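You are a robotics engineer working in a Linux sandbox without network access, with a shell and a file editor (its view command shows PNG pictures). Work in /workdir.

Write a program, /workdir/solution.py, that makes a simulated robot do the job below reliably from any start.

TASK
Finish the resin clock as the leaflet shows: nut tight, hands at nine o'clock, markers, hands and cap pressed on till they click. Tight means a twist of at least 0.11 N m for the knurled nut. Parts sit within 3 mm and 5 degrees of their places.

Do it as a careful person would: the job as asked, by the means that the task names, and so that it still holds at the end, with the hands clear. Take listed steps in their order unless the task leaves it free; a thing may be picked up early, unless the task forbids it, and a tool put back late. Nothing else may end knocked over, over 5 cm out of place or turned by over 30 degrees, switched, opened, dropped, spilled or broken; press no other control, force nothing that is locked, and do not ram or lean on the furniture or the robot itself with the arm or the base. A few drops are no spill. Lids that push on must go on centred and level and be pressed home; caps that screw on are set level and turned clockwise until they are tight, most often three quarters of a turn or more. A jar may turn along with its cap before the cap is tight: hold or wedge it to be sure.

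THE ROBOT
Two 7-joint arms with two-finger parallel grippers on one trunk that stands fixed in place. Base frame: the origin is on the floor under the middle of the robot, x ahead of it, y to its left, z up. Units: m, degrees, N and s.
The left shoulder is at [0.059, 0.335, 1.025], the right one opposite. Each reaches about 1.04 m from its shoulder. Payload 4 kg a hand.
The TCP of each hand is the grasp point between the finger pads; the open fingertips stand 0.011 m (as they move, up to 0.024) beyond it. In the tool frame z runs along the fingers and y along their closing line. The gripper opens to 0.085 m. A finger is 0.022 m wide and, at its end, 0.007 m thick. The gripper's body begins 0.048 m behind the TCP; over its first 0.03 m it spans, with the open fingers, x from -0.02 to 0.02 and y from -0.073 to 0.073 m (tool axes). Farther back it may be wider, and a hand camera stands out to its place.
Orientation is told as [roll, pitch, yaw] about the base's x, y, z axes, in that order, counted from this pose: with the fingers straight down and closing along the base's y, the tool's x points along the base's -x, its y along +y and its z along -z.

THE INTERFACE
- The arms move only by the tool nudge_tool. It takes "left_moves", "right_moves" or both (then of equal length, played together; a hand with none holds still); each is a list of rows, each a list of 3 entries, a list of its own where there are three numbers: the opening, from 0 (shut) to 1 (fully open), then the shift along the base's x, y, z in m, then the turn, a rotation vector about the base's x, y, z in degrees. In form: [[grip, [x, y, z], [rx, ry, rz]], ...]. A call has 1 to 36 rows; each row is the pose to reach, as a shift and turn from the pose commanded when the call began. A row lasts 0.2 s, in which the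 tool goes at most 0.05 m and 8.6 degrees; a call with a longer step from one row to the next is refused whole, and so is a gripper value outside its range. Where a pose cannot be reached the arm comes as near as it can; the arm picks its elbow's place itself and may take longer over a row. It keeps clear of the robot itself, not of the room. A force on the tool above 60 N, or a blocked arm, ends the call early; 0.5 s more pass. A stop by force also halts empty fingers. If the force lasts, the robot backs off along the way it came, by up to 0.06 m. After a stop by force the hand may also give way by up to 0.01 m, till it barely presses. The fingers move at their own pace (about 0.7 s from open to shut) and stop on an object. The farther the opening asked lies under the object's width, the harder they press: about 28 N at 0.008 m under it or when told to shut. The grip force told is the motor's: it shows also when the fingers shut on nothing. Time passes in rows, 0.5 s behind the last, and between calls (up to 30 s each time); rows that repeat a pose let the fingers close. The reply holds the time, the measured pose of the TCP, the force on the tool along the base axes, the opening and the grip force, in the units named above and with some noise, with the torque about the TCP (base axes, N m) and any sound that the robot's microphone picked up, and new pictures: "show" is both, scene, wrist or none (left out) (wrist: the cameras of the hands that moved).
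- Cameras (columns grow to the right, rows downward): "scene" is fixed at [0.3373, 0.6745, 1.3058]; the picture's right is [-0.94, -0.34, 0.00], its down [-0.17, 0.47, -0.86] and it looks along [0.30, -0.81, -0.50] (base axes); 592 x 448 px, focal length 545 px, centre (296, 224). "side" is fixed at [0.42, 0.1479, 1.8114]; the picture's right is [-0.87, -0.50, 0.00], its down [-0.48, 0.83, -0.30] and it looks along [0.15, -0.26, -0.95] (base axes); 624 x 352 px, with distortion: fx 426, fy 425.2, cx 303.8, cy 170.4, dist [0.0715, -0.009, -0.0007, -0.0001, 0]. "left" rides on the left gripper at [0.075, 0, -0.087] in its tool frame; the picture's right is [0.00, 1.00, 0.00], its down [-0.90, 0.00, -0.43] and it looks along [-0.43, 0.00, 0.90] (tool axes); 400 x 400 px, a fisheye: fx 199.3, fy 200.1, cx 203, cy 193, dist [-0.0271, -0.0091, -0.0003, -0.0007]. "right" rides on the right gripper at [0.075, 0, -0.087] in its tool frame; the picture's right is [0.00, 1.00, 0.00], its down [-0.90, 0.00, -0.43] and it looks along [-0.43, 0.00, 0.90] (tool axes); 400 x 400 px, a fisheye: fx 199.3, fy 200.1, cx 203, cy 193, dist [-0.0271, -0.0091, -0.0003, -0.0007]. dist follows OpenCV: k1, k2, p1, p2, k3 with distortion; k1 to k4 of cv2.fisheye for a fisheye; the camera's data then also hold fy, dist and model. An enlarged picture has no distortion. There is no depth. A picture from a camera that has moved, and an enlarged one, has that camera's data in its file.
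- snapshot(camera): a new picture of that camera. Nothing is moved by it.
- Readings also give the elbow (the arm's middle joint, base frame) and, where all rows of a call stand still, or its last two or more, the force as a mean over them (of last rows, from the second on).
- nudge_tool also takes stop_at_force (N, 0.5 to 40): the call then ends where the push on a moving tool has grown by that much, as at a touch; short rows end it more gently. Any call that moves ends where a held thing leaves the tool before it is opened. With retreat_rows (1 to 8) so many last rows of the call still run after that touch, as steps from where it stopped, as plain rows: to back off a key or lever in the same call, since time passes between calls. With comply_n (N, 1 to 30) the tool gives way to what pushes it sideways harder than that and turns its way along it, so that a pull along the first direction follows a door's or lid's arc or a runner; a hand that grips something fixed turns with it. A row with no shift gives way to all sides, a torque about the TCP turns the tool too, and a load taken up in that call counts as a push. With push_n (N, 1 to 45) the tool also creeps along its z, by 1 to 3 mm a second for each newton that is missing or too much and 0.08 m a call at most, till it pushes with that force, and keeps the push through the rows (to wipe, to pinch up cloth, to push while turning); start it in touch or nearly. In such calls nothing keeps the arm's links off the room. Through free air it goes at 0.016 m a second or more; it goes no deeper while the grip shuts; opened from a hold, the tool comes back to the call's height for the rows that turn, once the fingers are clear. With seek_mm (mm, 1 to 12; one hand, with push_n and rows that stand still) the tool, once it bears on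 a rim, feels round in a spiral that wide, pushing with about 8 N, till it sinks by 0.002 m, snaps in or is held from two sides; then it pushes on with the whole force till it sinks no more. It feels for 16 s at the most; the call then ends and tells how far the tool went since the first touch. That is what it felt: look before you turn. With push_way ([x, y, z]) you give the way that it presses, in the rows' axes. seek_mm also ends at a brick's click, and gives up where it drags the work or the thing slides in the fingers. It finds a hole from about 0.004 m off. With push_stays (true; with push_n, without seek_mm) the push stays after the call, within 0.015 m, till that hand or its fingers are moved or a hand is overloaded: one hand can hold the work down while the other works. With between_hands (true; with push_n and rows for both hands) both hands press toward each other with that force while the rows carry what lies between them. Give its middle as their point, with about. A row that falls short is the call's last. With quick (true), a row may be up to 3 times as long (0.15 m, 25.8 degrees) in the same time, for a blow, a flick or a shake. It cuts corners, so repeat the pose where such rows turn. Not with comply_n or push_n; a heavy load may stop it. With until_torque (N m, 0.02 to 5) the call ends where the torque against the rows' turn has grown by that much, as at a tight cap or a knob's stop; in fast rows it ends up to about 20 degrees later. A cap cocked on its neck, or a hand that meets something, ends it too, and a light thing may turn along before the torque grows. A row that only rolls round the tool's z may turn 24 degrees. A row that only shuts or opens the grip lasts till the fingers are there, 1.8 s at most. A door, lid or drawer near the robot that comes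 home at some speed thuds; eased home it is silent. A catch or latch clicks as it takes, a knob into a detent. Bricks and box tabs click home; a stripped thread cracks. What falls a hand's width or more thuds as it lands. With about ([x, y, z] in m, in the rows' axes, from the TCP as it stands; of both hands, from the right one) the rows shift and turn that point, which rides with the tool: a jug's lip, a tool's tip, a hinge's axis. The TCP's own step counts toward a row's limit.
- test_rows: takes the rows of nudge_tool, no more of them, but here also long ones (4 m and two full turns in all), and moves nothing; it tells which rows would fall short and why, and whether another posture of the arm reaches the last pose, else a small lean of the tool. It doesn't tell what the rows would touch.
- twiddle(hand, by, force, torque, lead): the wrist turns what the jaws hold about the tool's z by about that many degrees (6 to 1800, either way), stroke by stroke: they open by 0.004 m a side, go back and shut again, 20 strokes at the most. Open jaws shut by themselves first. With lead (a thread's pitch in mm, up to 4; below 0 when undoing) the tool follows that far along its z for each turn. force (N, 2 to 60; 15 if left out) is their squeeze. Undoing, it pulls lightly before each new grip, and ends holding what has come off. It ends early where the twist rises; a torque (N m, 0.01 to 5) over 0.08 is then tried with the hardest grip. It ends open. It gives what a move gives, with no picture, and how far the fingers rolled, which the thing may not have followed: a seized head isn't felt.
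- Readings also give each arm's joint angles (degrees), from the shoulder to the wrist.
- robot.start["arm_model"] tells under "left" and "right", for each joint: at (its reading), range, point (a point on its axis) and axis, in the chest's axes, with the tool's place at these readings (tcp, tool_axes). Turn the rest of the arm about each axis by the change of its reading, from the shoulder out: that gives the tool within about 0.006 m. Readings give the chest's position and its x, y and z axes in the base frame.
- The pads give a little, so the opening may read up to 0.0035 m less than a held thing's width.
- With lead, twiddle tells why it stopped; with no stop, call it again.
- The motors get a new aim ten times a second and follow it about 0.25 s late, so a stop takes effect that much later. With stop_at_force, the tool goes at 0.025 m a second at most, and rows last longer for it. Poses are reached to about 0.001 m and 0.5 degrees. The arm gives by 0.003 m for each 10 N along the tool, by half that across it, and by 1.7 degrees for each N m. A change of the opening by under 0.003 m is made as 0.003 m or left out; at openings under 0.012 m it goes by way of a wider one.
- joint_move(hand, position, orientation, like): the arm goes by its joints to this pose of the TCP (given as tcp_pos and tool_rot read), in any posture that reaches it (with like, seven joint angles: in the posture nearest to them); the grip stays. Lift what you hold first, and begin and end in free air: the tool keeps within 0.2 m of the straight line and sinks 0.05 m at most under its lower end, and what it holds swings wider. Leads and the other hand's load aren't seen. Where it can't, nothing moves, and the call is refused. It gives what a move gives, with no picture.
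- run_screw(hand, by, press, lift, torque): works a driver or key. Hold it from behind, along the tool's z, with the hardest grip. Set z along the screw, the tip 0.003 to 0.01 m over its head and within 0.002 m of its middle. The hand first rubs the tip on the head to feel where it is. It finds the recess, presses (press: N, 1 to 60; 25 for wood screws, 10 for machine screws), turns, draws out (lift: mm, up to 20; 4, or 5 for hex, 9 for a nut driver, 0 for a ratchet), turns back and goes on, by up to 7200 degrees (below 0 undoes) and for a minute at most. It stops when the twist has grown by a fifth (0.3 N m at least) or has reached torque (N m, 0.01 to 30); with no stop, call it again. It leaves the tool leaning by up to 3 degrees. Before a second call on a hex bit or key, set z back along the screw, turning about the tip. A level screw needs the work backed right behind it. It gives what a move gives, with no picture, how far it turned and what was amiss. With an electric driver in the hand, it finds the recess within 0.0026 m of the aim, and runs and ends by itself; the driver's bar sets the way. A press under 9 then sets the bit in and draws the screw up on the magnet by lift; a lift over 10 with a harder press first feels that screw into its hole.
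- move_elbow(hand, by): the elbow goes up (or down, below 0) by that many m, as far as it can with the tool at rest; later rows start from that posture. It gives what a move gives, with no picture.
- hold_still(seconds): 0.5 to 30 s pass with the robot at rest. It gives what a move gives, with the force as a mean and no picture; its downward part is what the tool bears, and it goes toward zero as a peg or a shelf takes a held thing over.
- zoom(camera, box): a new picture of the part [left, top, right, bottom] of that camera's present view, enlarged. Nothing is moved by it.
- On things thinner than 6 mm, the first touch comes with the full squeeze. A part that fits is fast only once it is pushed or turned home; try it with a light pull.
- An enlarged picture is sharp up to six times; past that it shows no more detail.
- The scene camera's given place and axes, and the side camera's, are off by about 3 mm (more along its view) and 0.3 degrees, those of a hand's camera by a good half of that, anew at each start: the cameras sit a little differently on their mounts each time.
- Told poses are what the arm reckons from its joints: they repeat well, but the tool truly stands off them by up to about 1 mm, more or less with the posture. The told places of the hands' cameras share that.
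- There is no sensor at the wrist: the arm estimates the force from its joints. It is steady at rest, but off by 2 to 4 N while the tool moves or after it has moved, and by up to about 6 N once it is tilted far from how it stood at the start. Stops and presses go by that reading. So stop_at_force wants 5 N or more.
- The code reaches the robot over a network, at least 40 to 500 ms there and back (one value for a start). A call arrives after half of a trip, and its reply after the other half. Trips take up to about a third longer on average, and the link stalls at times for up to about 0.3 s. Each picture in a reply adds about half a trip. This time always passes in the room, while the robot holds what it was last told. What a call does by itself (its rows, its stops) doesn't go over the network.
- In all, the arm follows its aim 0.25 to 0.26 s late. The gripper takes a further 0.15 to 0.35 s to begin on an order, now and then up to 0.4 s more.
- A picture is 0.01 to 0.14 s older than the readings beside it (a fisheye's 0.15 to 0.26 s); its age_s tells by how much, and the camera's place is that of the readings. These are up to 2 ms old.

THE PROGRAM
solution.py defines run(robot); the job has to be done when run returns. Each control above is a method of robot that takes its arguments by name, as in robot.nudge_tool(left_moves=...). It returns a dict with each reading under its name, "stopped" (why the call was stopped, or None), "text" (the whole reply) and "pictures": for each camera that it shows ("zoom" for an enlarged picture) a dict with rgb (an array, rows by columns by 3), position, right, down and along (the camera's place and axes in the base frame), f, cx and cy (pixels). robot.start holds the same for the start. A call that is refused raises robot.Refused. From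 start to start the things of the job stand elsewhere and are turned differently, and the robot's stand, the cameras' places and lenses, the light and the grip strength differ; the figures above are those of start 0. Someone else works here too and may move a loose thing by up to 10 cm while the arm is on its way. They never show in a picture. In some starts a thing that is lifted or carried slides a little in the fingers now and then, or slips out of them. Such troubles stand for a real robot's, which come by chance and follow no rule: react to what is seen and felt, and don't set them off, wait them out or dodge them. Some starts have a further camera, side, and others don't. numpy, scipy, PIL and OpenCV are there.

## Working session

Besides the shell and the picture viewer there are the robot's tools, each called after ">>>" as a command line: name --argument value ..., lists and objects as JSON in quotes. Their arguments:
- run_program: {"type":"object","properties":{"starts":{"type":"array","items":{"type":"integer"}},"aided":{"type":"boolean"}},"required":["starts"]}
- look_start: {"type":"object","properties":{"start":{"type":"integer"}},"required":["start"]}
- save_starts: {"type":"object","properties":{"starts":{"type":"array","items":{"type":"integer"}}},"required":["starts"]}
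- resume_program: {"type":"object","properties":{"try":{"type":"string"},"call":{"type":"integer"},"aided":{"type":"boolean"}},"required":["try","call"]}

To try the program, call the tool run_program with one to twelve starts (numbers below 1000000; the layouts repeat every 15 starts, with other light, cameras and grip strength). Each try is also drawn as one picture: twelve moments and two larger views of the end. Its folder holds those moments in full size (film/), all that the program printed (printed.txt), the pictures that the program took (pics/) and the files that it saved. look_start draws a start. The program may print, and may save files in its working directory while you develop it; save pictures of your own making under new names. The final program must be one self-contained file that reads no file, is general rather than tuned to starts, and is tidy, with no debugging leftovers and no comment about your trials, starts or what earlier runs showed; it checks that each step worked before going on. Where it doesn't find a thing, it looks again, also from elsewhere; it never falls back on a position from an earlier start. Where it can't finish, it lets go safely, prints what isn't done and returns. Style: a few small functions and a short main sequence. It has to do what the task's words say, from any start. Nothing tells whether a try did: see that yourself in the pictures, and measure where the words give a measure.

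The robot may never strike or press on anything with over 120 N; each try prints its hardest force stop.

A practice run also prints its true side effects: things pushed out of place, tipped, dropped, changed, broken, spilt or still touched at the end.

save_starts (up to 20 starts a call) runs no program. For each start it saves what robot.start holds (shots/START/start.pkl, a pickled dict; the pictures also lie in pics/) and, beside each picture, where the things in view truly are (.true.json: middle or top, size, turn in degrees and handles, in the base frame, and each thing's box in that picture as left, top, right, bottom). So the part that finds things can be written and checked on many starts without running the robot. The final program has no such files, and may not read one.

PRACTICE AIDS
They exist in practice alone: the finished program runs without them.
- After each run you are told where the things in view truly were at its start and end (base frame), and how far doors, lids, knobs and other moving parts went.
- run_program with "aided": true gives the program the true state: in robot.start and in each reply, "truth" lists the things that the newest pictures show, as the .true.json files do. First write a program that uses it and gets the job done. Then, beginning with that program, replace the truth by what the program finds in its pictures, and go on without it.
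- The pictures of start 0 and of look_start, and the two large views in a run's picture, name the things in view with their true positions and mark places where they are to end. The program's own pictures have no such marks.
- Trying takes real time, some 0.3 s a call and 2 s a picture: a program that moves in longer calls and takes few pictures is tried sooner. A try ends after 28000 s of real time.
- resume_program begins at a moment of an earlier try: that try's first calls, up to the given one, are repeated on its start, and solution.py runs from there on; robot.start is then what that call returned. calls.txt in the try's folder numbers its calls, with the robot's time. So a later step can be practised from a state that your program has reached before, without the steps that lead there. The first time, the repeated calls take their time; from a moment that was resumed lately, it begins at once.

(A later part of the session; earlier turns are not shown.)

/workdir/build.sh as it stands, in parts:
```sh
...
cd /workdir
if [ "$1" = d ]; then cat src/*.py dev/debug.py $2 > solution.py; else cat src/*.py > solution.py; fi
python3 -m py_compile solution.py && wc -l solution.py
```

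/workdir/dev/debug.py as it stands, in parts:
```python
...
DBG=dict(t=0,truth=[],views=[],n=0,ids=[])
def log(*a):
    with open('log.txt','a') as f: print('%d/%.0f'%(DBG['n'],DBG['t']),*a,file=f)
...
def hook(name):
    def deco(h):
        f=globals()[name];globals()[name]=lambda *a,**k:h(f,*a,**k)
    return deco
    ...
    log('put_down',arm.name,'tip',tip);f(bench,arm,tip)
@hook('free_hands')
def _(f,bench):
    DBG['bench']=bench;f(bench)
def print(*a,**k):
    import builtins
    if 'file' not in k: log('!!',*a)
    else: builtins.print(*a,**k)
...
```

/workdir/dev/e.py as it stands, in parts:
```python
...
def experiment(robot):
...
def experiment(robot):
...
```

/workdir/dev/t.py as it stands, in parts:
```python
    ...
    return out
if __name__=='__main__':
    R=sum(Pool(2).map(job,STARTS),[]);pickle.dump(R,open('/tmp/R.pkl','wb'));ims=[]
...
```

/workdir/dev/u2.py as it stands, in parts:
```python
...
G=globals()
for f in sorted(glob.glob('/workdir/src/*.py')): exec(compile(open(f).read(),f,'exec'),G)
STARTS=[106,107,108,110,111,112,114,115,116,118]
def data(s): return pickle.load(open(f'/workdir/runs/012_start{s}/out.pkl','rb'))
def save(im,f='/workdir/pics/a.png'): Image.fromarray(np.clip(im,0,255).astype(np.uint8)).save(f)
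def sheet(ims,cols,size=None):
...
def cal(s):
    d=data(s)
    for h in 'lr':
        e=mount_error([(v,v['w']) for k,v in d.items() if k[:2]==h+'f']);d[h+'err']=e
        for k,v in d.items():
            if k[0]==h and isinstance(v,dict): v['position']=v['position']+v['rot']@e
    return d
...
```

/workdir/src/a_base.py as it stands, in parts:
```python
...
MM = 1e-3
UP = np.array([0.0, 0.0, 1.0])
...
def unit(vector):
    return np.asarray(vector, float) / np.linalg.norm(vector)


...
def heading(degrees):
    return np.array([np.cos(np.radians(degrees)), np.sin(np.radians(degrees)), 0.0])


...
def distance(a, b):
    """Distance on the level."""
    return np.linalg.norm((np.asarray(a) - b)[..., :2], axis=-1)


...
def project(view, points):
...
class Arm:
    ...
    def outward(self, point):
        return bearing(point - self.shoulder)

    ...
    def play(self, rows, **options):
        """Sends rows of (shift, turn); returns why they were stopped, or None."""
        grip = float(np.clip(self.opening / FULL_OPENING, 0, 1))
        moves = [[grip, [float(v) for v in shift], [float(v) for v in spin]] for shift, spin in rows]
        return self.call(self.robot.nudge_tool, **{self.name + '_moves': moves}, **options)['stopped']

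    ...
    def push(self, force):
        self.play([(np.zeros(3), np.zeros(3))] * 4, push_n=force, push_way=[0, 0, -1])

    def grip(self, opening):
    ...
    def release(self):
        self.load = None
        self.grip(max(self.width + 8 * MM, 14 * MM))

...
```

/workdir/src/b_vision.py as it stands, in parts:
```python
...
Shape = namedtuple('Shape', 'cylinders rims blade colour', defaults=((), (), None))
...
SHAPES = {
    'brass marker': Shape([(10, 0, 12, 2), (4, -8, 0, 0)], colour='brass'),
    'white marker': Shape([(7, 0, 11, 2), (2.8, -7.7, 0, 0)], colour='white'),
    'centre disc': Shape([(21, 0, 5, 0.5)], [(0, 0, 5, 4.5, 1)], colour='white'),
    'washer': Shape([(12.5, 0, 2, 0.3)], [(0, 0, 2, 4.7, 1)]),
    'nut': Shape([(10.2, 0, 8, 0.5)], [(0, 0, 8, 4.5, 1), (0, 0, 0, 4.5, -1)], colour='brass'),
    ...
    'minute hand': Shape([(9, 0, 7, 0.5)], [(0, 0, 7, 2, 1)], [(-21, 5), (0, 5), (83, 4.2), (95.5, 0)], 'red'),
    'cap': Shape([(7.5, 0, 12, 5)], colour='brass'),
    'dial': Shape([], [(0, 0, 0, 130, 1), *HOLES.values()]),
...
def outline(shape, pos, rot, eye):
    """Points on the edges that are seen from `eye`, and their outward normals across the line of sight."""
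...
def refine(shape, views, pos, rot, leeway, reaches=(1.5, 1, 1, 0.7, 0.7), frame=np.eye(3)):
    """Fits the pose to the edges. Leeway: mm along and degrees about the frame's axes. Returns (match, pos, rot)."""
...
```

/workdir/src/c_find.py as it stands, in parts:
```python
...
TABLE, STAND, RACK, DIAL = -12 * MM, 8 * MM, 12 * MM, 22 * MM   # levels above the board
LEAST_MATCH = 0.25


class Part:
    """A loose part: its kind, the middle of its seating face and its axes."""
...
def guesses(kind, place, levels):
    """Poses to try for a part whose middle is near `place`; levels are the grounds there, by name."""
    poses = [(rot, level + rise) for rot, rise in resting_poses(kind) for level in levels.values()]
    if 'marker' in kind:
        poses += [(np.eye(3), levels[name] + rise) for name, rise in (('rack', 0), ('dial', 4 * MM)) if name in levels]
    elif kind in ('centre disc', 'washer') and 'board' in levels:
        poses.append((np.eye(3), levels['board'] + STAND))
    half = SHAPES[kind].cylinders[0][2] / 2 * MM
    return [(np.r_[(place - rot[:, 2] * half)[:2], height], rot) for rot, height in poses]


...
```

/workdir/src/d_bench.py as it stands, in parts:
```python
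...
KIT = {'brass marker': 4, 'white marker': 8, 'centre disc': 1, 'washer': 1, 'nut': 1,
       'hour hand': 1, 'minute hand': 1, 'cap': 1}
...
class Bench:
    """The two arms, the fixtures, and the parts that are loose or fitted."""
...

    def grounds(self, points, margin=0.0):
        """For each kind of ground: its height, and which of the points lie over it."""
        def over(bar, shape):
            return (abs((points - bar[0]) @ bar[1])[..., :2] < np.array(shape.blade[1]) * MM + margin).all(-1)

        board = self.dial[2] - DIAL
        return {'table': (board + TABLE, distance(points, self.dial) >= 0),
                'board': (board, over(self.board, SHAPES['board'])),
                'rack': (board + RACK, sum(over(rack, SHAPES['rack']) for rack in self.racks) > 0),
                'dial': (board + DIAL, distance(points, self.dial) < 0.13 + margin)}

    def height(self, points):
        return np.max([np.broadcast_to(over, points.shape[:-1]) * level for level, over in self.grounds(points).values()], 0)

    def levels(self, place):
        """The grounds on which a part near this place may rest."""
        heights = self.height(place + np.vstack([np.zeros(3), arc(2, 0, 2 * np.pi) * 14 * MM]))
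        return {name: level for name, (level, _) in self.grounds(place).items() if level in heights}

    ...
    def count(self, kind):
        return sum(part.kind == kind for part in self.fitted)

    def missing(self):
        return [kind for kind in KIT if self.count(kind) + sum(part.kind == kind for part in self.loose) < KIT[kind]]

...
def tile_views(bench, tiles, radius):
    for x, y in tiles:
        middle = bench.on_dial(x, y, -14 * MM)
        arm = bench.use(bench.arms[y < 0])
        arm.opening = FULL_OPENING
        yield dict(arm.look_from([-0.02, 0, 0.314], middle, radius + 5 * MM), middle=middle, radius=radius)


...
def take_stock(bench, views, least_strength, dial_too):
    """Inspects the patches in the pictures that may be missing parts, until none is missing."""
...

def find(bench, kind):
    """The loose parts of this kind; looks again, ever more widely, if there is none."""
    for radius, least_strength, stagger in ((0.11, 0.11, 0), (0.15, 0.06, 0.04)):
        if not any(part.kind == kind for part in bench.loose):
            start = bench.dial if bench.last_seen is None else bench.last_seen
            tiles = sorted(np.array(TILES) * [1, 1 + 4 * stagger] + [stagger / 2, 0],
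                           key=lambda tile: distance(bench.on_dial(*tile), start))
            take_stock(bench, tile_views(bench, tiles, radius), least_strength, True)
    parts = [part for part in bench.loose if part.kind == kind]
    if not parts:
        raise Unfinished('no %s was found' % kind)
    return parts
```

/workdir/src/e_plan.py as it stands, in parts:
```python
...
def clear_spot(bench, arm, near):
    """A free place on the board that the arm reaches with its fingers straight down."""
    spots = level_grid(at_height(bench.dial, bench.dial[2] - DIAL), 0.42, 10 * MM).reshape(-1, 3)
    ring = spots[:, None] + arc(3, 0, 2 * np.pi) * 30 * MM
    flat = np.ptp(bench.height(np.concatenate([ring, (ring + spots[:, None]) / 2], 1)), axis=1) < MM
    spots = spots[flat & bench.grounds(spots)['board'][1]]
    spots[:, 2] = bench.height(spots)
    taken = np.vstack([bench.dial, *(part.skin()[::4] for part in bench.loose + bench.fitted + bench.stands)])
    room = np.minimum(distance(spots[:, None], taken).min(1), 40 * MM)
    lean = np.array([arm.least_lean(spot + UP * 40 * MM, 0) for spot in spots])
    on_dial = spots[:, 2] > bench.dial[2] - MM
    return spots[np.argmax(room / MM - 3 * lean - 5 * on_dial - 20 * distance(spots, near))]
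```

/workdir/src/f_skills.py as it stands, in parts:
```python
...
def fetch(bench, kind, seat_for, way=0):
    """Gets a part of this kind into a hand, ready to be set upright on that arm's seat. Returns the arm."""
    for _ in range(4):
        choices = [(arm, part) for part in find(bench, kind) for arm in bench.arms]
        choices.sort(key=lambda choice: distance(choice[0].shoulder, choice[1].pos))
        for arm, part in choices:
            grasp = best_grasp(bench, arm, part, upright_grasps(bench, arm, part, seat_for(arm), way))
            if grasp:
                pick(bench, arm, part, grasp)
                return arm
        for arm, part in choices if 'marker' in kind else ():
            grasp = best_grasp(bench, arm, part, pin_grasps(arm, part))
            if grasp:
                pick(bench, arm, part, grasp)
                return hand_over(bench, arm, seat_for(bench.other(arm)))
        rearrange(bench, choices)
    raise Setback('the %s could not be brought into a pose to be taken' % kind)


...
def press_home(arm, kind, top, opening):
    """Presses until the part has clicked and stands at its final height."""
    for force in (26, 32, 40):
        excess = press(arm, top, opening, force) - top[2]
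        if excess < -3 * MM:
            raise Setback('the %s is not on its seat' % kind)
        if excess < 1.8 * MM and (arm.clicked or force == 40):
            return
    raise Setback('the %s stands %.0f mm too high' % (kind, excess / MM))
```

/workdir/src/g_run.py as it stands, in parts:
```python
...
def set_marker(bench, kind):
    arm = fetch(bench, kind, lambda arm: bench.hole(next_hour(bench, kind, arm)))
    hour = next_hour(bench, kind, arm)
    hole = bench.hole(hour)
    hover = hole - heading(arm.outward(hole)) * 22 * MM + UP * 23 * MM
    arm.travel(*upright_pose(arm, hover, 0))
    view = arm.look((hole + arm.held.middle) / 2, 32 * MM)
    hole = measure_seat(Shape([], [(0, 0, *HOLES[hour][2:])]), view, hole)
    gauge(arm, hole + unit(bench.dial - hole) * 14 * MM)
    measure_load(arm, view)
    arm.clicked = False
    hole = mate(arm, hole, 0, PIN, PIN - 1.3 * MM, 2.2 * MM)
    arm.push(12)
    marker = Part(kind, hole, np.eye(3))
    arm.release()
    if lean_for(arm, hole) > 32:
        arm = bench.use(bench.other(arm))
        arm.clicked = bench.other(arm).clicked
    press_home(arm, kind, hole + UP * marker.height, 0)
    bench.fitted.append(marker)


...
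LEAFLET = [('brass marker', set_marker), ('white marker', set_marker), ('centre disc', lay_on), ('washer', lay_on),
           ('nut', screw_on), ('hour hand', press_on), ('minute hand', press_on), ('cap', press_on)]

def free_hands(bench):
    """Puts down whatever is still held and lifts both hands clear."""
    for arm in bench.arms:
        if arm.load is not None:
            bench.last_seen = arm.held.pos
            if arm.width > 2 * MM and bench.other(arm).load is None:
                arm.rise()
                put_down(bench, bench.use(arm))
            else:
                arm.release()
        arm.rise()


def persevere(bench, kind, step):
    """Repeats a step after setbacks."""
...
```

```bash
cd /workdir && cat runs/019_start1/log.txt | cut -c1-220 | head -120
```

```text
48/67   press 8 excess 1.7 
57/86   press 8 excess 1.7 
84/122 take_stock 0.11 missing ['brass marker', 'white marker', 'centre disc', 'washer', 'nut', 'hour hand', 'minute hand', 'cap']
89/138 identify [654.9  56.0] white marker [651.7  49.8 758.6]L63/-0 m0.57 truth: err[-0.5  1.3 -0.4] tilt92
93/143 identify [695.4  76.1] white marker [694.2  75.8 763.6]U m0.56 truth: err[-0.8  0.8  0.3] tilt0
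97/148 identify [779.8 147.1] washer [784.3 150.9 759.4]U m0.56 truth: err[-0.7  0.9 -0.6] tilt0
101/154 identify [784.8  92.1] centre disc [784.7  80.7 758.9]U m0.65 truth: err[-0.3  0.7 -0.6] tilt0
105/159 identify [759.7 212.1] nut [764.5 212.9 751.9]U m0.65 truth: err[-0.5  0.9 -0.1] tilt0
109/165 identify [719.7 111.1] white marker [717.8 107.9 758.7]L69/-0 m0.63 truth: err[-0.6  1.5 -0.3] tilt92
113/171 identify [749.7 163.1] white marker [745.3 163.2 758.5]L-10/-0 m0.62 truth: err[-0.1  0.9 -0.5] tilt92
117/176 identify [720.7 234.1] white marker [725.3 234.8 759.2]L-156/-1 m0.62 truth: err[-0.2  1.1  0.2] tilt92
121/181 identify [629.5 227.0] white marker [629.9 228.7 768.6]U m0.65 truth:white marker err[-0.1  3.8  5.2] tilt0 BAD
125/186 identify [656.8 190.0] white marker [658.6 192.1 758.8]L-137/-1 m0.63 truth: err[-0.6 -0.1 -0.3] tilt92
129/192 identify [587.8  92.0] white marker [582.9  90.6 758.6]L25/-1 m0.60 truth: err[-0.6  1.3 -0.4] tilt92
134/201 identify [ 563.0 -321.0] brass marker [ 562.8 -318.7  759.6]U m0.72 truth: err[-0.2  0.3 -0.4] tilt0
138/209 identify [ 846.9 -306.9] cap [ 848.5 -306.7  751.9]U m0.35 truth:none
142/214 identify [ 770.0 -349.9] minute hand [ 769.8 -351.3  760.4]U m0.67 yaw-90.1 truth:none
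146/219 identify [ 704.1 -348.9] hour hand [ 704.7 -351.2  760.8]U m0.63 yaw-90.3 truth: err[-0.4  0.4  1.4] tilt0
150/224 identify [ 562.0 -378.0] brass marker [ 561.6 -378.8  759.9]U m0.70 truth: err[-0.4  0.2 -0.1] tilt0
154/230 identify [ 588.0 -452.0] brass marker [ 588.5 -450.8  759.7]U m0.79 truth: err[-0.5  0.2 -0.3] tilt0
158/236 identify [ 640.7 -553.7] brass marker [ 641.0 -550.5  750.2]L-97/-1 m0.61 truth: err[-0.2  0.5  0.2] tilt92
158/236 stock done; missing []
158/236 dial [ 729.9 -128.9  773.8] yaw 0.0 board [ 714.4 -129.3  751.8] racks [array([-100.9, -280.1]), array([-101.1,  280.2]), array([-35.4, 280.1])] mount [array([ 1.4, -2.1, -0.0]), array([-0.1,  0.5, -4.5])]
158/236 pick right brass marker [ 562.8 -318.7  759.6]U m0.72 twist 0 lean 15 open 30 
161/242   relocate brass marker [ 562.7 -318.9  759.6]U m0.83 shift [-0.1 -0.2 -0.1] turn 0.0 truth: err[-0.3  0.1 -0.4] tilt0
164/248   take right off [ 0.5  1.0 -0.7] w19.6 F [ 1.1  0.1 -0.7]
168/253   seat [ 729.5 -237.7  773.8] shift [-0.4 -0.8  0.0] m0.86
172/260   gauge [0.0 0.0 0.3]
172/260   relocate brass marker [ 708.3 -240.2  797.2]U m0.74 shift [ 0.1 -0.1 -0.1] turn 0.4 truth: err[-0.7 -0.2 -0.8] tilt0
176/266   mate tries 1 at [ 0.2 -0.4  5.8] lean 16
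184/278   press 26 excess 4.2 
190/286   press 32 excess 4.0 
196/294   press 40 excess 4.3 
196/294 !! brass marker: the brass marker stands 4 mm too high; trying again
197/295 pick right brass marker [ 561.6 -378.8  759.9]U m0.70 twist 0 lean 15 open 30 
200/299   relocate None shift None turn 0.0 truth:none
200/299 !! brass marker: the brass marker has moved; trying again
201/301 pick right brass marker [ 588.5 -450.8  759.7]U m0.79 twist 0 lean 15 open 30 
204/304   relocate brass marker [ 588.8 -451.1  759.6]U m0.85 shift [ 0.2 -0.3 -0.1] turn 0.0 truth: err[-0.2 -0.1 -0.4] tilt0
207/310   take right off [ 0.4 -0.1 -0.6] w19.6 F [-0.2  1.1  1.2]
211/315   seat [ 733.6 -233.6  773.8] shift [ 3.7  3.3 -0.0] m0.53
214/320 !! brass marker: the brass marker has slid too far in the fingers; trying again
215/321 put_down right tip 0
224/334 identify [ 739.9 -288.9] brass marker [ 740.3 -289.0  759.9]U m0.74 truth: err[-0.7  0.0 -0.1] tilt0
224/334 pick right brass marker [ 740.3 -289.0  759.9]U m0.74 twist 15 lean 15 open 30 
227/338   relocate brass marker [ 740.2 -289.0  759.8]U m0.79 shift [-0.0 -0.1 -0.1] turn 0.0 truth: err[-0.8 -0.0 -0.2] tilt0
230/344   take right off [ 0.0 -0.2 -0.5] w19.6 F [1.9 0.4 1.0]
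234/348   seat [ 731.5 -233.4  773.8] shift [1.5 3.5 0.0] m0.52
237/353 !! brass marker: the brass marker has slid too far in the fingers; trying again
238/354 put_down right tip 0
247/367 identify [ 719.9 -288.9] brass marker [ 719.9 -288.6  759.7]U m0.75 truth: err[-0.1  0.4 -0.3] tilt0
247/367 pick right brass marker [ 719.9 -288.6  759.7]U m0.75 twist 20 lean 15 open 30 
250/372   relocate brass marker [ 720.0 -288.7  759.6]U m0.82 shift [ 0.1 -0.1 -0.1] turn 0.0 truth: err[ 0.0  0.3 -0.4] tilt0
253/378   take right off [-0.0  0.0 -0.1] w19.6 F [0.9 0.6 1.5]
257/382   seat [ 734.1 -233.6  773.8] shift [4.1 3.3 0.0] m0.40
260/387 !! brass marker: the brass marker has slid too far in the fingers; trying again
261/388 put_down right tip 0
270/408 identify [ 739.9 -288.9] brass marker [ 740.8 -289.1  760.0]U m0.72 truth: err[-0.2 -0.1 -0.0] tilt0
270/408 pick right brass marker [ 740.8 -289.1  760.0]U m0.72 twist 15 lean 15 open 30 
273/412   relocate brass marker [ 740.6 -288.8  759.9]U m0.82 shift [-0.2  0.3 -0.1] turn 0.0 truth: err[-0.3  0.2 -0.1] tilt0
276/418   take right off [ 0.3 -0.0 -0.1] w19.6 F [ 0.6 -0.1  0.9]
280/422   seat [ 735.4 -232.1  773.8] shift [5.4 4.8 0.0] m0.58
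283/427 !! brass marker: the brass marker has slid too far in the fingers; trying again
284/428 put_down right tip 0
294/450 identify [ 739.9 -288.9] brass marker [ 739.7 -289.0  759.4]U m0.76 truth: err[-0.3  0.0 -0.6] tilt0
294/450 pick right brass marker [ 739.7 -289.0  759.4]U m0.76 twist 20 lean 15 open 30 
297/455   relocate brass marker [ 739.8 -289.1  759.3]U m0.84 shift [ 0.1 -0.2 -0.1] turn 0.0 truth: err[-0.2 -0.1 -0.7] tilt0
300/461   take right off [ 0.3 -0.3  0.0] w19.6 F [0.9 1.1 0.6]
304/465   seat [ 729.8 -238.0  773.8] shift [-0.2 -1.0  0.0] m0.80
307/470 !! brass marker: the brass marker has slid too far in the fingers; trying again
308/471 put_down right tip 0
318/485 identify [ 719.9 -288.9] brass marker [ 720.5 -288.1  760.0]U m0.72 truth: err[-0.5 -0.1 -0.0] tilt0
318/485 pick right brass marker [ 720.5 -288.1  760.0]U m0.72 twist 15 lean 15 open 30 
321/491   relocate brass marker [ 720.6 -288.5  759.9]U m0.81 shift [ 0.1 -0.4 -0.1] turn 0.0 truth: err[-0.4 -0.5 -0.1] tilt0
324/497   take right off [ 0.2 -0.1 -0.4] w19.6 F [1.6 0.1 0.1]
328/501   seat [ 729.8 -237.9  773.8] shift [-0.1 -1.0  0.0] m0.75
331/505 !! brass marker: the brass marker has slid too far in the fingers; trying again
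331/505 !! Stopped: the brass marker could not be fitted. Not fitted: brass marker, white marker, centre disc, washer, nut, hour hand, minute hand, cap.
332/506 put_down right tip 0
342/521 identify [ 719.9 -288.9] brass marker [ 719.6 -289.1  759.8]U m0.65 truth: err[-0.4 -0.1 -0.2] tilt0
343/525 real 510 s, cpu 50
```

```bash
cd /workdir && cat dev/u2.py && cat > dev/v.py <<'EOF'
"""python3 dev/v.py RUN size cols n1 n2 ... : draws the kept views (with fitted outlines) of those call numbers -> pics/a.png"""
import sys,pickle,glob,numpy as np,cv2
exec(''.join(open(f).read() for f in sorted(glob.glob('/workdir/src/*.py'))))
def load(run):
    E=pickle.load(open(glob.glob('/workdir/runs/'+run+'*/views.pkl')[0],'rb'))
    for e in E:
        for v in e['views']: v['rgb']=cv2.imdecode(v['rgb'],1)[...,::-1].copy()
    return E
def draw(v,shape=None,pos=None,rot=None,col=(0,255,0),im=None):
    im=v['rgb'].copy() if im is None else im
    if shape is not None:
        for p in project(v,outline(shape,pos,rot,v['position'])[0]): cv2.circle(im,(int(round(p[0])),int(round(p[1]))),1,col,-1)
    return im
def sheet(ims,sz,cols):
    W=np.zeros((((len(ims)+cols-1)//cols)*sz,min(cols,len(ims))*sz,3),np.uint8)
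    for i,(t,im) in enumerate(ims):
        s=sz/max(im.shape[:2]);im=cv2.resize(im,None,fx=s,fy=s,interpolation=cv2.INTER_AREA)[:sz,:sz].copy();cv2.putText(im,t,(3,13),0,0.45,(255,0,255),1)
        W[i//cols*sz:i//cols*sz+im.shape[0],i%cols*sz:i%cols*sz+im.shape[1]]=im
    cv2.imwrite('/workdir/pics/a.png',W[...,::-1])
if __name__=='__main__':
    ims=[];sz,cols=int(sys.argv[1]),int(sys.argv[2])
    for a in sys.argv[3:]:
        if '_' in a: E=load(a);continue
        lo,hi=map(int,(a.split('-')*2)[:2])
        for e in E:
            if lo<=e['n']<=hi:
                for v in e['views']:
                    if e['tag']=='seat': im=draw(v,Shape(*e['shape']),e['pos'],np.eye(3))
                    elif e.get('part'): im=draw(v,SHAPES[e['part'][0]],*e['part'][1:])
                    elif e.get('prior'): im=draw(v,SHAPES[e['prior'][0]],*e['prior'][1:],(255,0,0))
                    else: im=draw(v)
                    ims.append(('%s %d'%(e['tag'],e['n']),im))
    sheet(ims,sz,cols)
EOF
python3 dev/v.py 330 4 019_start1 121 138 93 105
```

```text
import sys,pickle,glob,time
from PIL import Image
G=globals()
for f in sorted(glob.glob('/workdir/src/*.py')): exec(compile(open(f).read(),f,'exec'),G)
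STARTS=[106,107,108,110,111,112,114,115,116,118]
def data(s): return pickle.load(open(f'/workdir/runs/012_start{s}/out.pkl','rb'))
def save(im,f='/workdir/pics/a.png'): Image.fromarray(np.clip(im,0,255).astype(np.uint8)).save(f)
def sheet(ims,cols,size=None):
    if size: ims=[cv2.resize(i,None,fx=size/max(i.shape[:2]),fy=size/max(i.shape[:2]),interpolation=cv2.INTER_AREA) for i in ims]
    h=max(i.shape[0] for i in ims);w=max(i.shape[1] for i in ims);W=np.zeros((h*-(-len(ims)//cols),w*cols,3),np.uint8)
    for k,i in enumerate(ims): W[k//cols*h:k//cols*h+i.shape[0],k%cols*w:k%cols*w+i.shape[1]]=i
    save(W)
def label(im,t):
    im=np.ascontiguousarray(im);cv2.putText(im,str(t),(4,18),0,0.6,(255,0,255),2);return im
def cal(s):
    d=data(s)
    for h in 'lr':
        e=mount_error([(v,v['w']) for k,v in d.items() if k[:2]==h+'f']);d[h+'err']=e
        for k,v in d.items():
            if k[0]==h and isinstance(v,dict): v['position']=v['position']+v['rot']@e
    return d
def draw(v,shape,pos,rot,z=1):
    im=cv2.resize(v['rgb'],None,fx=z,fy=z,interpolation=cv2.INTER_CUBIC)
    for u in (project(v,outline(shape,pos,rot,v['position'])[0])+0.5)*z-0.5: cv2.circle(im,tuple(int(round(k)) for k in u),1 if z>1 else 0,(0,255,0),-1)
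    return im
YC={0:-.13,1:-.13,2:-.13,3:.02,4:-.08,5:-.08,6:-.18,7:-.18,8:-.13,9:-.08,10:-.13,11:-.13,12:-.08,13:-.13,14:.02}
np.set_printoptions(suppress=True,linewidth=170,precision=2)
def truths(d):
    T={}
    for t in d['start']['truth']: T[t['name'],tuple(t['centre'])]=t
    return list(T.values())
```

View /workdir/pics/a.png

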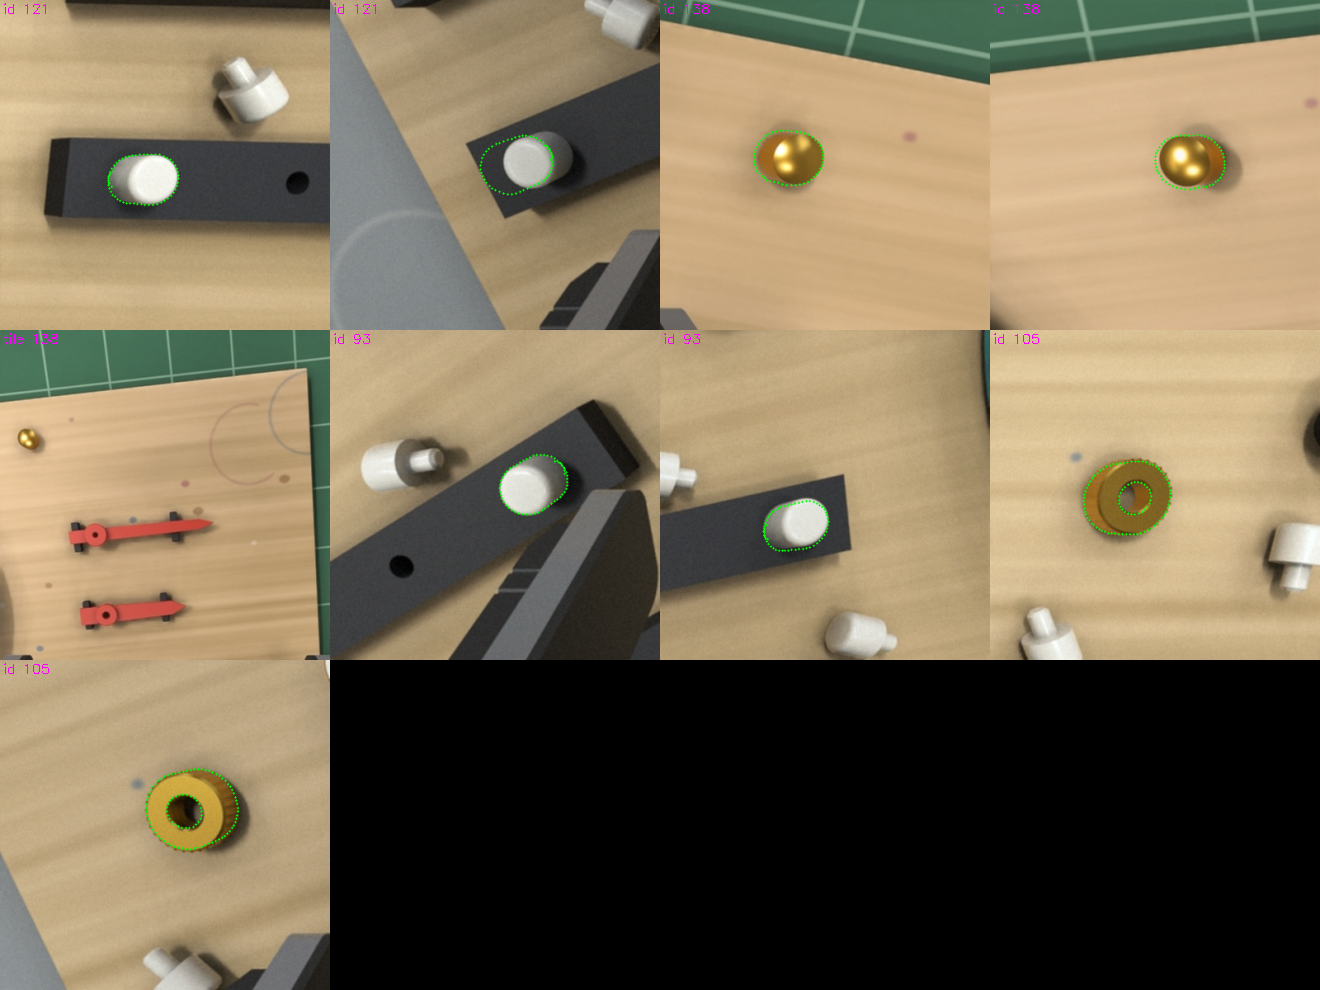

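```bash
cd /workdir && cat > /tmp/cap.py <<'EOF'
import sys;sys.argv=['x']
exec(open('/workdir/dev/v.py').read().split("if __name__")[0])
E=load('019_start1');e=[e for e in E if e['n']==138 and e['tag']=='id'][0]
res=[]
for r in(6.5,7,7.25,7.5):
  for h in(10,11,12,13):
    for b in(3,4,5,6):
        m,p,_=refine(Shape([(r,0,h,b)]),e['views'],e['part'][1],np.eye(3),(3,3,.2,.01,.01,.01));res.append((round(m,2),r,h,b,np.round(p*1000,1)))
res.sort(key=lambda x:-x[0])
for x in res[:8]: print(x)
ims=[]
for v in e['views']:
    c=project(v,e['part'][1]+UP*0.005).astype(int);im=draw(v,Shape([(res[0][1],0,res[0][2],res[0][3])]),res[0][4]/1000,np.eye(3))
    ims+=[('',cv2.resize(x[c[1]-110:c[1]+110,c[0]-110:c[0]+110],None,fx=2,fy=2)) for x in(v['rgb'],im)]
print(e['views'][0]['rgb'].shape)
sheet(ims,330,4)
EOF
python3 /tmp/cap.py
```

```text
(np.float64(0.79), 7, 10, 3, array([ 848.7, -307.3,  752.2]))
(np.float64(0.78), 7, 11, 5, array([ 848.6, -307.4,  752.4]))
(np.float64(0.78), 7, 12, 6, array([ 848.7, -307.4,  752.3]))
(np.float64(0.76), 6.5, 12, 3, array([ 848.7, -307.4,  751.5]))
(np.float64(0.76), 6.5, 13, 5, array([ 848.7, -307.4,  751.6]))
(np.float64(0.75), 6.5, 12, 4, array([ 848.7, -307.3,  751.8]))
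(np.float64(0.75), 7, 11, 4, array([ 848.7, -307.3,  752.1]))
(np.float64(0.73), 7, 10, 4, array([ 848.6, -307.4,  752.5]))
(400, 400, 3)
```

View /workdir/pics/a.png

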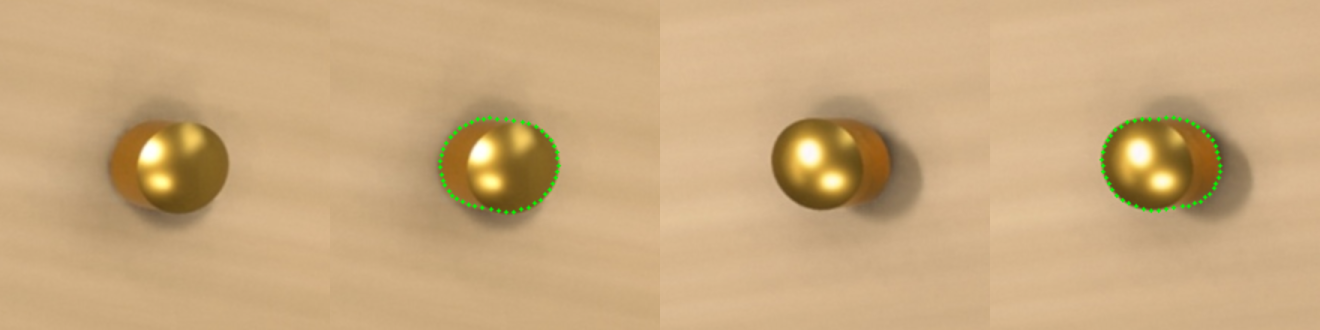

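```bash
cd /workdir && python3 - <<'EOF'
import re
def sub(f,a,b,n=1):
    s=open(f).read();assert s.count(a)>=1,(f,a);open(f,'w').write(s.replace(a,b) if n==0 else s.replace(a,b,n))
sub('src/b_vision.py',"Shape([(7.5, 0, 12, 5)], colour='brass')","Shape([(7, 0, 11.5, 5.5)], colour='brass')")
sub('src/a_base.py','''        self.play([(np.zeros(3), np.zeros(3))] * 4, push_n=force, push_way=[0, 0, -1])
''','''        """Presses down. The arm yields outwards under load, so a firm push is aimed a little inwards."""
        way = unit(-UP - heading(self.outward(self.pos)) * (0.3 if force > 10 else 0))
        self.play([(np.zeros(3), np.zeros(3))] * 4, push_n=force, push_way=way.tolist())
''')
sub('src/c_find.py','''    poses = [(rot, level + rise) for rot, rise in resting_poses(kind) for level in levels.values()]
    if 'marker' in kind:
        poses += [(np.eye(3), levels[name] + rise) for name, rise in (('rack', 0), ('dial', 4 * MM)) if name in levels]
''','''    poses = [(rot, level + rise * (name != 'rack' or rot[2, 2] < 0.9))
             for rot, rise in resting_poses(kind) for name, level in levels.items()]
    if 'marker' in kind and 'dial' in levels:
        poses += [(np.eye(3), levels['dial'] + rise) for rise in (0, 4 * MM)]
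''')
sub('src/e_plan.py','''    spots = spots[flat & bench.grounds(spots)['board'][1]]
    spots[:, 2] = bench.height(spots)
''','''    spots = spots[flat & (abs(bench.height(spots) - spots[:, 2]) < MM)]
''')
sub('src/e_plan.py','''    on_dial = spots[:, 2] > bench.dial[2] - MM
    return spots[np.argmax(room / MM - 3 * lean - 5 * on_dial - 20 * distance(spots, near))]''','''    return spots[np.argmax(room / MM - 3 * lean - 20 * distance(spots, near))]''')
sub('src/d_bench.py','''def find(bench, kind):''','''def look_around(bench):
    """Searches for missing parts near the place where one was last seen."""
    if bench.missing() and bench.last_seen is not None:
        tile = (bench.last_seen - bench.dial) @ bench.axes
        take_stock(bench, tile_views(bench, [tile[:2]], 0.14), 0.09, True)


def find(bench, kind):''')
sub('src/f_skills.py','''        choices.sort(key=lambda choice: distance(choice[0].shoulder, choice[1].pos))
''','''        choices = [choice for choice in choices if bench.over_dial(choice[1])] or choices
        choices.sort(key=lambda choice: distance(choice[0].shoulder, choice[1].pos))
''')
sub('src/d_bench.py','''    def grounds(self, points''','''    def over_dial(self, part):
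        return distance(part.middle, self.dial) < DIAL_RADIUS

    def grounds(self, points''')
sub('src/d_bench.py',"distance(points, self.dial) < 0.13 + margin","distance(points, self.dial) < DIAL_RADIUS + margin")
sub('src/c_find.py',"LEAST_MATCH = 0.25\n","DIAL_RADIUS = 130 * MM\nLEAST_MATCH = 0.25\n")
sub('src/f_skills.py',"for force in (26, 32, 40):","for force in (30, 36, 44):")
sub('src/f_skills.py',"force == 40","force == 44")
sub('src/g_run.py','''    marker = Part(kind, hole, np.eye(3))
    arm.release()
''','''    marker = Part(kind, hole, np.eye(3))
    arm.release()
    bench.last_seen = hole
''')
sub('src/g_run.py','''            free_hands(bench)
            return step(bench, kind)
''','''            free_hands(bench)
            if attempt:
                look_around(bench)
            return step(bench, kind)
''')
s=open('dev/debug.py').read()
s=s.replace('''@hook('free_hands')
def _(f,bench):
    DBG['bench']=bench;f(bench)
''','''@hook('persevere')
def _(f,bench,kind,step):
    P=lambda L:[(p.kind,p.pos,p.rot) for p in L]
    DBG['states'][DBG['n']]=dict(dial=bench.dial.copy(),axes=bench.axes,board=bench.board,racks=bench.racks,stands=P(bench.stands),loose=P(bench.loose),fitted=P(bench.fitted),arms=[(a.mount_error,np.median(a.camera_offsets,axis=0),a.cruise,a.opening) for a in bench.arms])
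    pickle.dump(DBG['states'],open('states.pkl','wb'))
    log('== step',kind,bench.count(kind)+1);f(bench,kind,step)
def restore(robot,run,n):
    if not robot.start.get('pictures'): robot.start['pictures']={h:robot.snapshot(camera=h)['pictures'][h] for h in('left','right')}
    S=pickle.load(open('/workdir/runs/%s/states.pkl'%run,'rb'))[n];b=Bench(robot);DBG['n']+=n
    for k in('dial','axes','board','racks'): setattr(b,k,S[k])
    for k in('stands','loose','fitted'): setattr(b,k,[Part(*p) for p in S[k]])
    for a,s in zip(b.arms,S['arms']): a.mount_error,a.camera_offsets,a.cruise,a.opening=s[0],[s[1]]*9,s[2],s[3]
    return b
def carry_on(b,steps=99):
    todo=[(kind,step) for kind,step in LEAFLET for _ in range(KIT[kind]-b.count(kind))]
    for kind,step in todo[:steps]: persevere(b,kind,step)
''').replace("ids=[])","ids=[],states={})")
open('dev/debug.py','w').write(s)
EOF
cat > dev/s.py <<'EOF'
"""python3 dev/s.py RUNPREFIX [-v] : short summary of each try's log"""
import sys,glob,re
for d in sorted(glob.glob('/workdir/runs/'+sys.argv[1]+'*')):
    try: L=open(d+'/log.txt').read().split('\n')
    except Exception: print(d,'no log');continue
    steps=[l for l in L if '== step' in l]
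    print('##',d.split('/')[-1],'steps',len(steps),'handovers',sum('hand_over' in l for l in L),'last',steps[-1] if steps else '',[l for l in L if ' real ' in l])
    crash=False
    for l in L:
        crash|='CRASH' in l
        if crash and ' real ' not in l and l.strip() or '!!' in l or 'BAD' in l and 'truth:none' not in l: print('  ',l[:210])
EOF
cat >> dev/debug.py <<'EOF'
@hook('hand_over')
def _(f,bench,giver,seat):
    log('hand_over from',giver.name,'load axis',giver.load.axis);return f(bench,giver,seat)
EOF
./build.sh d
```

```text
1382 solution.py
```

>>> run_program --starts '[1,3,6,7,9,0]' --aided true

```text
start 1: the program ran to its end; ended at 246 s after 162 calls; force stops 0; side effects: none; picture: runs/022_start1/film.png
truly, at the start (base frame, m): centre disc middle [0.785, 0.08, 0.762], turned -90.0 degrees; brass washer middle [0.785, 0.15, 0.761], turned -90.0 degrees; brass marker middle [0.641, -0.553, 0.75], turned 177.0 degrees; brass marker middle [0.589, -0.451, 0.762], turned 115.0 degrees; brass marker middle [0.562, -0.379, 0.762], turned -127.0 degrees; brass marker middle [0.563, -0.319, 0.762], turned 143.0 degrees; white marker middle [0.695, 0.075, 0.765], turned -90.0 degrees; white marker middle [0.716, 0.109, 0.759], turned 68.0 degrees; white marker middle [0.747, 0.159, 0.759], turned -8.0 degrees; white marker middle [0.723, 0.236, 0.759], turned -154.0 degrees; white marker middle [0.65, 0.051, 0.759], turned 63.0 degrees; white marker middle [0.583, 0.093, 0.759], turned 23.0 degrees; white marker middle [0.657, 0.193, 0.759], turned -137.0 degrees; white marker middle [0.63, 0.225, 0.765], turned -90.0 degrees; knurled nut middle [0.765, 0.212, 0.756], turned 146.0 degrees; hour hand middle [0.705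, -0.374, 0.763], turned 90.0 degrees
truly, at the end (base frame, m): centre disc middle [0.785, 0.08, 0.762], turned -90.0 degrees; brass washer middle [0.785, 0.15, 0.761], turned -90.0 degrees; brass marker middle [0.641, -0.553, 0.75], turned 177.0 degrees; brass marker middle [0.589, -0.451, 0.762], turned 115.0 degrees; brass marker middle [0.562, -0.379, 0.762], turned -127.0 degrees; brass marker middle [0.596, -0.258, 0.762], turned 152.0 degrees; white marker middle [0.695, 0.075, 0.765], turned -90.0 degrees; white marker middle [0.719, 0.108, 0.759], turned -16.0 degrees; white marker middle [0.747, 0.162, 0.759], turned 76.0 degrees; white marker middle [0.724, 0.233, 0.759], turned -70.0 degrees; white marker middle [0.653, 0.05, 0.759], turned -21.0 degrees; white marker middle [0.585, 0.09, 0.759], turned -61.0 degrees; white marker middle [0.658, 0.191, 0.759], turned -53.0 degrees; white marker middle [0.63, 0.225, 0.765], turned -90.0 degrees; knurled nut middle [0.765, 0.212, 0.756], turned 146.0 degrees; hour hand middle [0.705, -0.374, 0.763], turned 90.0 degrees

start 3: the program ran to its end; ended at 260 s after 166 calls; force stops 0; side effects: none; picture: runs/022_start3/film.png
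truly, at the start (base frame, m): centre disc middle [0.785, 0.23, 0.762], turned -90.0 degrees; brass washer middle [0.785, 0.3, 0.761], turned -90.0 degrees; brass marker middle [0.655, -0.402, 0.75], turned -29.0 degrees; brass marker middle [0.589, -0.351, 0.762], turned -151.0 degrees; brass marker middle [0.601, -0.237, 0.762], turned 92.0 degrees; brass marker middle [0.574, -0.148, 0.762], turned -21.0 degrees; white marker middle [0.695, 0.225, 0.765], turned -90.0 degrees; white marker middle [0.695, 0.275, 0.765], turned -90.0 degrees; white marker middle [0.737, 0.294, 0.759], turned -168.0 degrees; white marker middle [0.654, 0.431, 0.747], turned 46.0 degrees; white marker middle [0.536, 0.235, 0.749], turned 99.0 degrees; white marker middle [0.591, 0.258, 0.759], turned -52.0 degrees; white marker middle [0.564, 0.302, 0.759], turned -54.0 degrees; white marker middle [0.606, 0.398, 0.759], turned -102.0 degrees; knurled nut middle [0.789, 0.443, 0.744], turned 14.0 degrees; hour hand middle [0.705, -0.224, 0.763], turned 90.0 degrees
truly, at the end (base frame, m): centre disc middle [0.785, 0.23, 0.762], turned -90.0 degrees; brass washer middle [0.785, 0.3, 0.761], turned -90.0 degrees; brass marker middle [0.655, -0.402, 0.75], turned -29.0 degrees; brass marker middle [0.587, -0.363, 0.762], turned 163.0 degrees; brass marker middle [0.601, -0.237, 0.762], turned 92.0 degrees; brass marker middle [0.574, -0.148, 0.762], turned -21.0 degrees; white marker middle [0.695, 0.225, 0.765], turned -90.0 degrees; white marker middle [0.695, 0.275, 0.765], turned -90.0 degrees; white marker middle [0.738, 0.291, 0.759], turned -84.0 degrees; white marker middle [0.654, 0.431, 0.747], turned 46.0 degrees; white marker middle [0.536, 0.235, 0.749], turned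 99.0 degrees; white marker middle [0.593, 0.26, 0.759], turned 30.0 degrees; white marker middle [0.566, 0.304, 0.759], turned 28.0 degrees; white marker middle [0.609, 0.398, 0.759], turned -20.0 degrees; knurled nut middle [0.789, 0.443, 0.744], turned 14.0 degrees; hour hand middle [0.705, -0.224, 0.763], turned 90.0 degrees

start 6: the program ran to its end; ended at 789 s after 513 calls; force stops 1, the hardest at 60 N; side effects: none; picture: runs/022_start6/film.png
truly, at the start (base frame, m): centre disc middle [0.785, 0.03, 0.762], turned -90.0 degrees; brass washer middle [0.785, 0.1, 0.761], turned -90.0 degrees; brass marker middle [0.56, -0.548, 0.762], turned -132.0 degrees; brass marker middle [0.573, -0.503, 0.762], turned 175.0 degrees; brass marker middle [0.557, -0.431, 0.762], turned -110.0 degrees; brass marker middle [0.568, -0.309, 0.762], turned 61.0 degrees; white marker middle [0.695, 0.025, 0.765], turned -90.0 degrees; white marker middle [0.673, 0.063, 0.759], turned 98.0 degrees; white marker middle [0.665, 0.122, 0.759], turned -61.0 degrees; white marker middle [0.695, 0.175, 0.765], turned -90.0 degrees; white marker middle [0.535, -0.044, 0.749], turned -102.0 degrees; white marker middle [0.656, 0.04, 0.759], turned -69.0 degrees; white marker middle [0.604, 0.113, 0.759], turned -94.0 degrees; white marker middle [0.58, 0.203, 0.759], turned 100.0 degrees; knurled nut middle [0.757, 0.196, 0.756], turned -159.0 degrees; hour hand middle [0.705, -0.424, 0.763], turned 90.0 degrees
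truly, at the end (base frame, m): centre disc middle [0.785, 0.03, 0.762], turned -90.0 degrees; brass washer middle [0.785, 0.1, 0.761], turned -90.0 degrees; brass marker middle [0.73, -0.072, 0.776], turned -87.0 degrees; brass marker middle [0.622, -0.18, 0.776], turned -152.0 degrees; brass marker middle [0.73, -0.288, 0.776], turned -95.0 degrees; brass marker middle [0.838, -0.18, 0.776], turned 71.0 degrees; white marker middle [0.637, -0.126, 0.776], turned -102.0 degrees; white marker middle [0.673, 0.063, 0.759], turned 98.0 degrees; white marker middle [0.676, -0.274, 0.775], turned 78.0 degrees; white marker middle [0.676, -0.087, 0.775], turned -110.0 degrees; white marker middle [0.784, -0.086, 0.775], turned 72.0 degrees; white marker middle [0.656, 0.04, 0.759], turned -69.0 degrees; white marker middle [0.824, -0.234, 0.775], turned 87.0 degrees; white marker middle [0.784, -0.273, 0.775], turned 105.0 degrees; knurled nut middle [0.757, 0.196, 0.756], turned -159.0 degrees; hour hand middle [0.705, -0.424, 0.763], turned 90.0 degrees

start 7: the program ran to its end; ended at 1532 s after 814 calls; force stops 0; side effects: none; picture: runs/022_start7/film.png
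truly, at the start (base frame, m): centre disc middle [0.785, 0.03, 0.762], turned -90.0 degrees; brass washer middle [0.785, 0.1, 0.761], turned -90.0 degrees; brass marker middle [0.58, -0.627, 0.75], turned -48.0 degrees; brass marker middle [0.586, -0.482, 0.762], turned 120.0 degrees; brass marker middle [0.515, -0.425, 0.75], turned 8.0 degrees; brass marker middle [0.507, -0.358, 0.75], turned -83.0 degrees; white marker middle [0.695, 0.025, 0.765], turned -90.0 degrees; white marker middle [0.661, 0.046, 0.759], turned 112.0 degrees; white marker middle [0.739, 0.113, 0.759], turned -136.0 degrees; white marker middle [0.73, 0.17, 0.759], turned -26.0 degrees; white marker middle [0.615, -0.025, 0.759], turned 8.0 degrees; white marker middle [0.63, 0.075, 0.765], turned -90.0 degrees; white marker middle [0.556, 0.114, 0.759], turned -71.0 degrees; white marker middle [0.563, 0.177, 0.759], turned -9.0 degrees; knurled nut middle [0.78, 0.214, 0.756], turned 154.0 degrees; hour hand middle [0.705, -0.424, 0.763], turned 90.0 degrees
truly, at the end (base frame, m): centre disc middle [0.731, -0.18, 0.776], turned -108.0 degrees; brass washer middle [0.73, -0.18, 0.78], turned -106.0 degrees; brass marker middle [0.838, -0.18, 0.776], turned -14.0 degrees; brass marker middle [0.731, -0.288, 0.776], turned 140.0 degrees; brass marker middle [0.622, -0.18, 0.776], turned -63.0 degrees; brass marker middle [0.73, -0.072, 0.776], turned 48.0 degrees; white marker middle [0.637, -0.126, 0.776], turned -102.0 degrees; white marker middle [0.637, -0.234, 0.776], turned -114.0 degrees; white marker middle [0.824, -0.126, 0.775], turned 76.0 degrees; white marker middle [0.677, -0.274, 0.776], turned 63.0 degrees; white marker middle [0.784, -0.086, 0.775], turned -93.0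 degrees; white marker middle [0.676, -0.086, 0.776], turned -100.0 degrees; white marker middle [0.824, -0.234, 0.775], turned 65.0 degrees; white marker middle [0.785, -0.274, 0.775], turned 75.0 degrees; knurled nut middle [0.731, -0.18, 0.785], turned 106.0 degrees; hour hand middle [0.73, -0.158, 0.793], turned -90.0 degrees

start 9: the program ran to its end; ended at 562 s after 367 calls; force stops 0; side effects: bc mark7 on the floor; picture: runs/022_start9/film.png
truly, at the start (base frame, m): centre disc middle [0.785, 0.13, 0.762], turned -90.0 degrees; brass washer middle [0.785, 0.2, 0.761], turned -90.0 degrees; brass marker middle [0.553, -0.453, 0.762], turned 167.0 degrees; brass marker middle [0.56, -0.416, 0.762], turned 75.0 degrees; brass marker middle [0.553, -0.341, 0.762], turned 9.0 degrees; brass marker middle [0.607, -0.243, 0.762], turned -71.0 degrees; white marker middle [0.695, 0.125, 0.765], turned -90.0 degrees; white marker middle [0.66, 0.153, 0.759], turned -14.0 degrees; white marker middle [0.727, 0.204, 0.759], turned -90.0 degrees; white marker middle [0.669, 0.317, 0.759], turned -169.0 degrees; white marker middle [0.521, 0.08, 0.747], turned 139.0 degrees; white marker middle [0.54, 0.152, 0.75], turned -79.0 degrees; white marker middle [0.63, 0.225, 0.765], turned -90.0 degrees; white marker middle [0.625, 0.339, 0.747], turned -136.0 degrees; knurled nut middle [0.784, 0.293, 0.756], turned -126.0 degrees; hour hand middle [0.705, -0.324, 0.763], turned 90.0 degrees
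truly, at the end (base frame, m): centre disc middle [0.785, 0.13, 0.762], turned -90.0 degrees; brass washer middle [0.785, 0.2, 0.761], turned -90.0 degrees; brass marker middle [0.622, -0.08, 0.776], turned -157.0 degrees; brass marker middle [0.838, -0.08, 0.776], turned 117.0 degrees; brass marker middle [0.73, -0.188, 0.776], turned 22.0 degrees; brass marker middle [0.73, 0.028, 0.776], turned -22.0 degrees; white marker middle [0.676, 0.014, 0.775], turned -99.0 degrees; white marker middle [0.66, 0.156, 0.759], turned 70.0 degrees; white marker middle [0.73, 0.204, 0.759], turned -8.0 degrees; white marker middle [0.67, 0.314, 0.759], turned -85.0 degrees; white marker middle [0.284, -0.214, 0.007], turned 176.0 degrees; white marker middle [0.784, -0.174, 0.775], turned 87.0 degrees; white marker middle [0.784, 0.014, 0.775], turned -103.0 degrees; white marker middle [0.625, 0.339, 0.747], turned -136.0 degrees; knurled nut middle [0.784, 0.293, 0.756], turned -126.0 degrees; hour hand middle [0.705, -0.324, 0.763], turned 90.0 degrees

start 0: the program ran to its end; ended at 1856 s after 711 calls; force stops 0; side effects: none; picture: runs/022_start0/film.png
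truly, at the start (base frame, m): centre disc middle [0.785, 0.08, 0.762], turned -90.0 degrees; brass washer middle [0.785, 0.15, 0.761], turned -90.0 degrees; brass marker middle [0.626, -0.579, 0.75], turned 168.0 degrees; brass marker middle [0.599, -0.509, 0.762], turned -171.0 degrees; brass marker middle [0.527, -0.411, 0.75], turned 78.0 degrees; brass marker middle [0.603, -0.321, 0.762], turned 97.0 degrees; white marker middle [0.695, 0.075, 0.765], turned -90.0 degrees; white marker middle [0.695, 0.125, 0.765], turned -90.0 degrees; white marker middle [0.741, 0.158, 0.759], turned 72.0 degrees; white marker middle [0.664, 0.213, 0.759], turned 54.0 degrees; white marker middle [0.557, 0.07, 0.759], turned 84.0 degrees; white marker middle [0.555, 0.103, 0.759], turned -16.0 degrees; white marker middle [0.606, 0.18, 0.759], turned 42.0 degrees; white marker middle [0.59, 0.243, 0.759], turned 70.0 degrees; knurled nut middle [0.769, 0.28, 0.75], turned -3.0 degrees; hour hand middle [0.705, -0.374, 0.763], turned 90.0 degrees
truly, at the end (base frame, m): centre disc middle [0.727, -0.13, 0.776], turned 162.0 degrees; brass washer middle [0.727, -0.13, 0.78], turned -79.0 degrees; brass marker middle [0.619, -0.129, 0.776], turned -150.0 degrees; brass marker middle [0.835, -0.132, 0.776], turned -158.0 degrees; brass marker middle [0.728, -0.022, 0.776], turned 51.0 degrees; brass marker middle [0.726, -0.238, 0.776], turned 108.0 degrees; white marker middle [0.634, -0.075, 0.775], turned -104.0 degrees; white marker middle [0.674, -0.036, 0.775], turned -104.0 degrees; white marker middle [0.633, -0.183, 0.775], turned 93.0 degrees; white marker middle [0.782, -0.037, 0.775], turned 102.0 degrees; white marker middle [0.82, -0.185, 0.775], turned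 112.0 degrees; white marker middle [0.672, -0.223, 0.775], turned 112.0 degrees; white marker middle [0.821, -0.077, 0.775], turned 97.0 degrees; white marker middle [0.78, -0.224, 0.775], turned 96.0 degrees; knurled nut middle [0.727, -0.13, 0.785], turned -153.0 degrees; hour hand middle [0.705, -0.374, 0.763], turned 90.0 degrees
```

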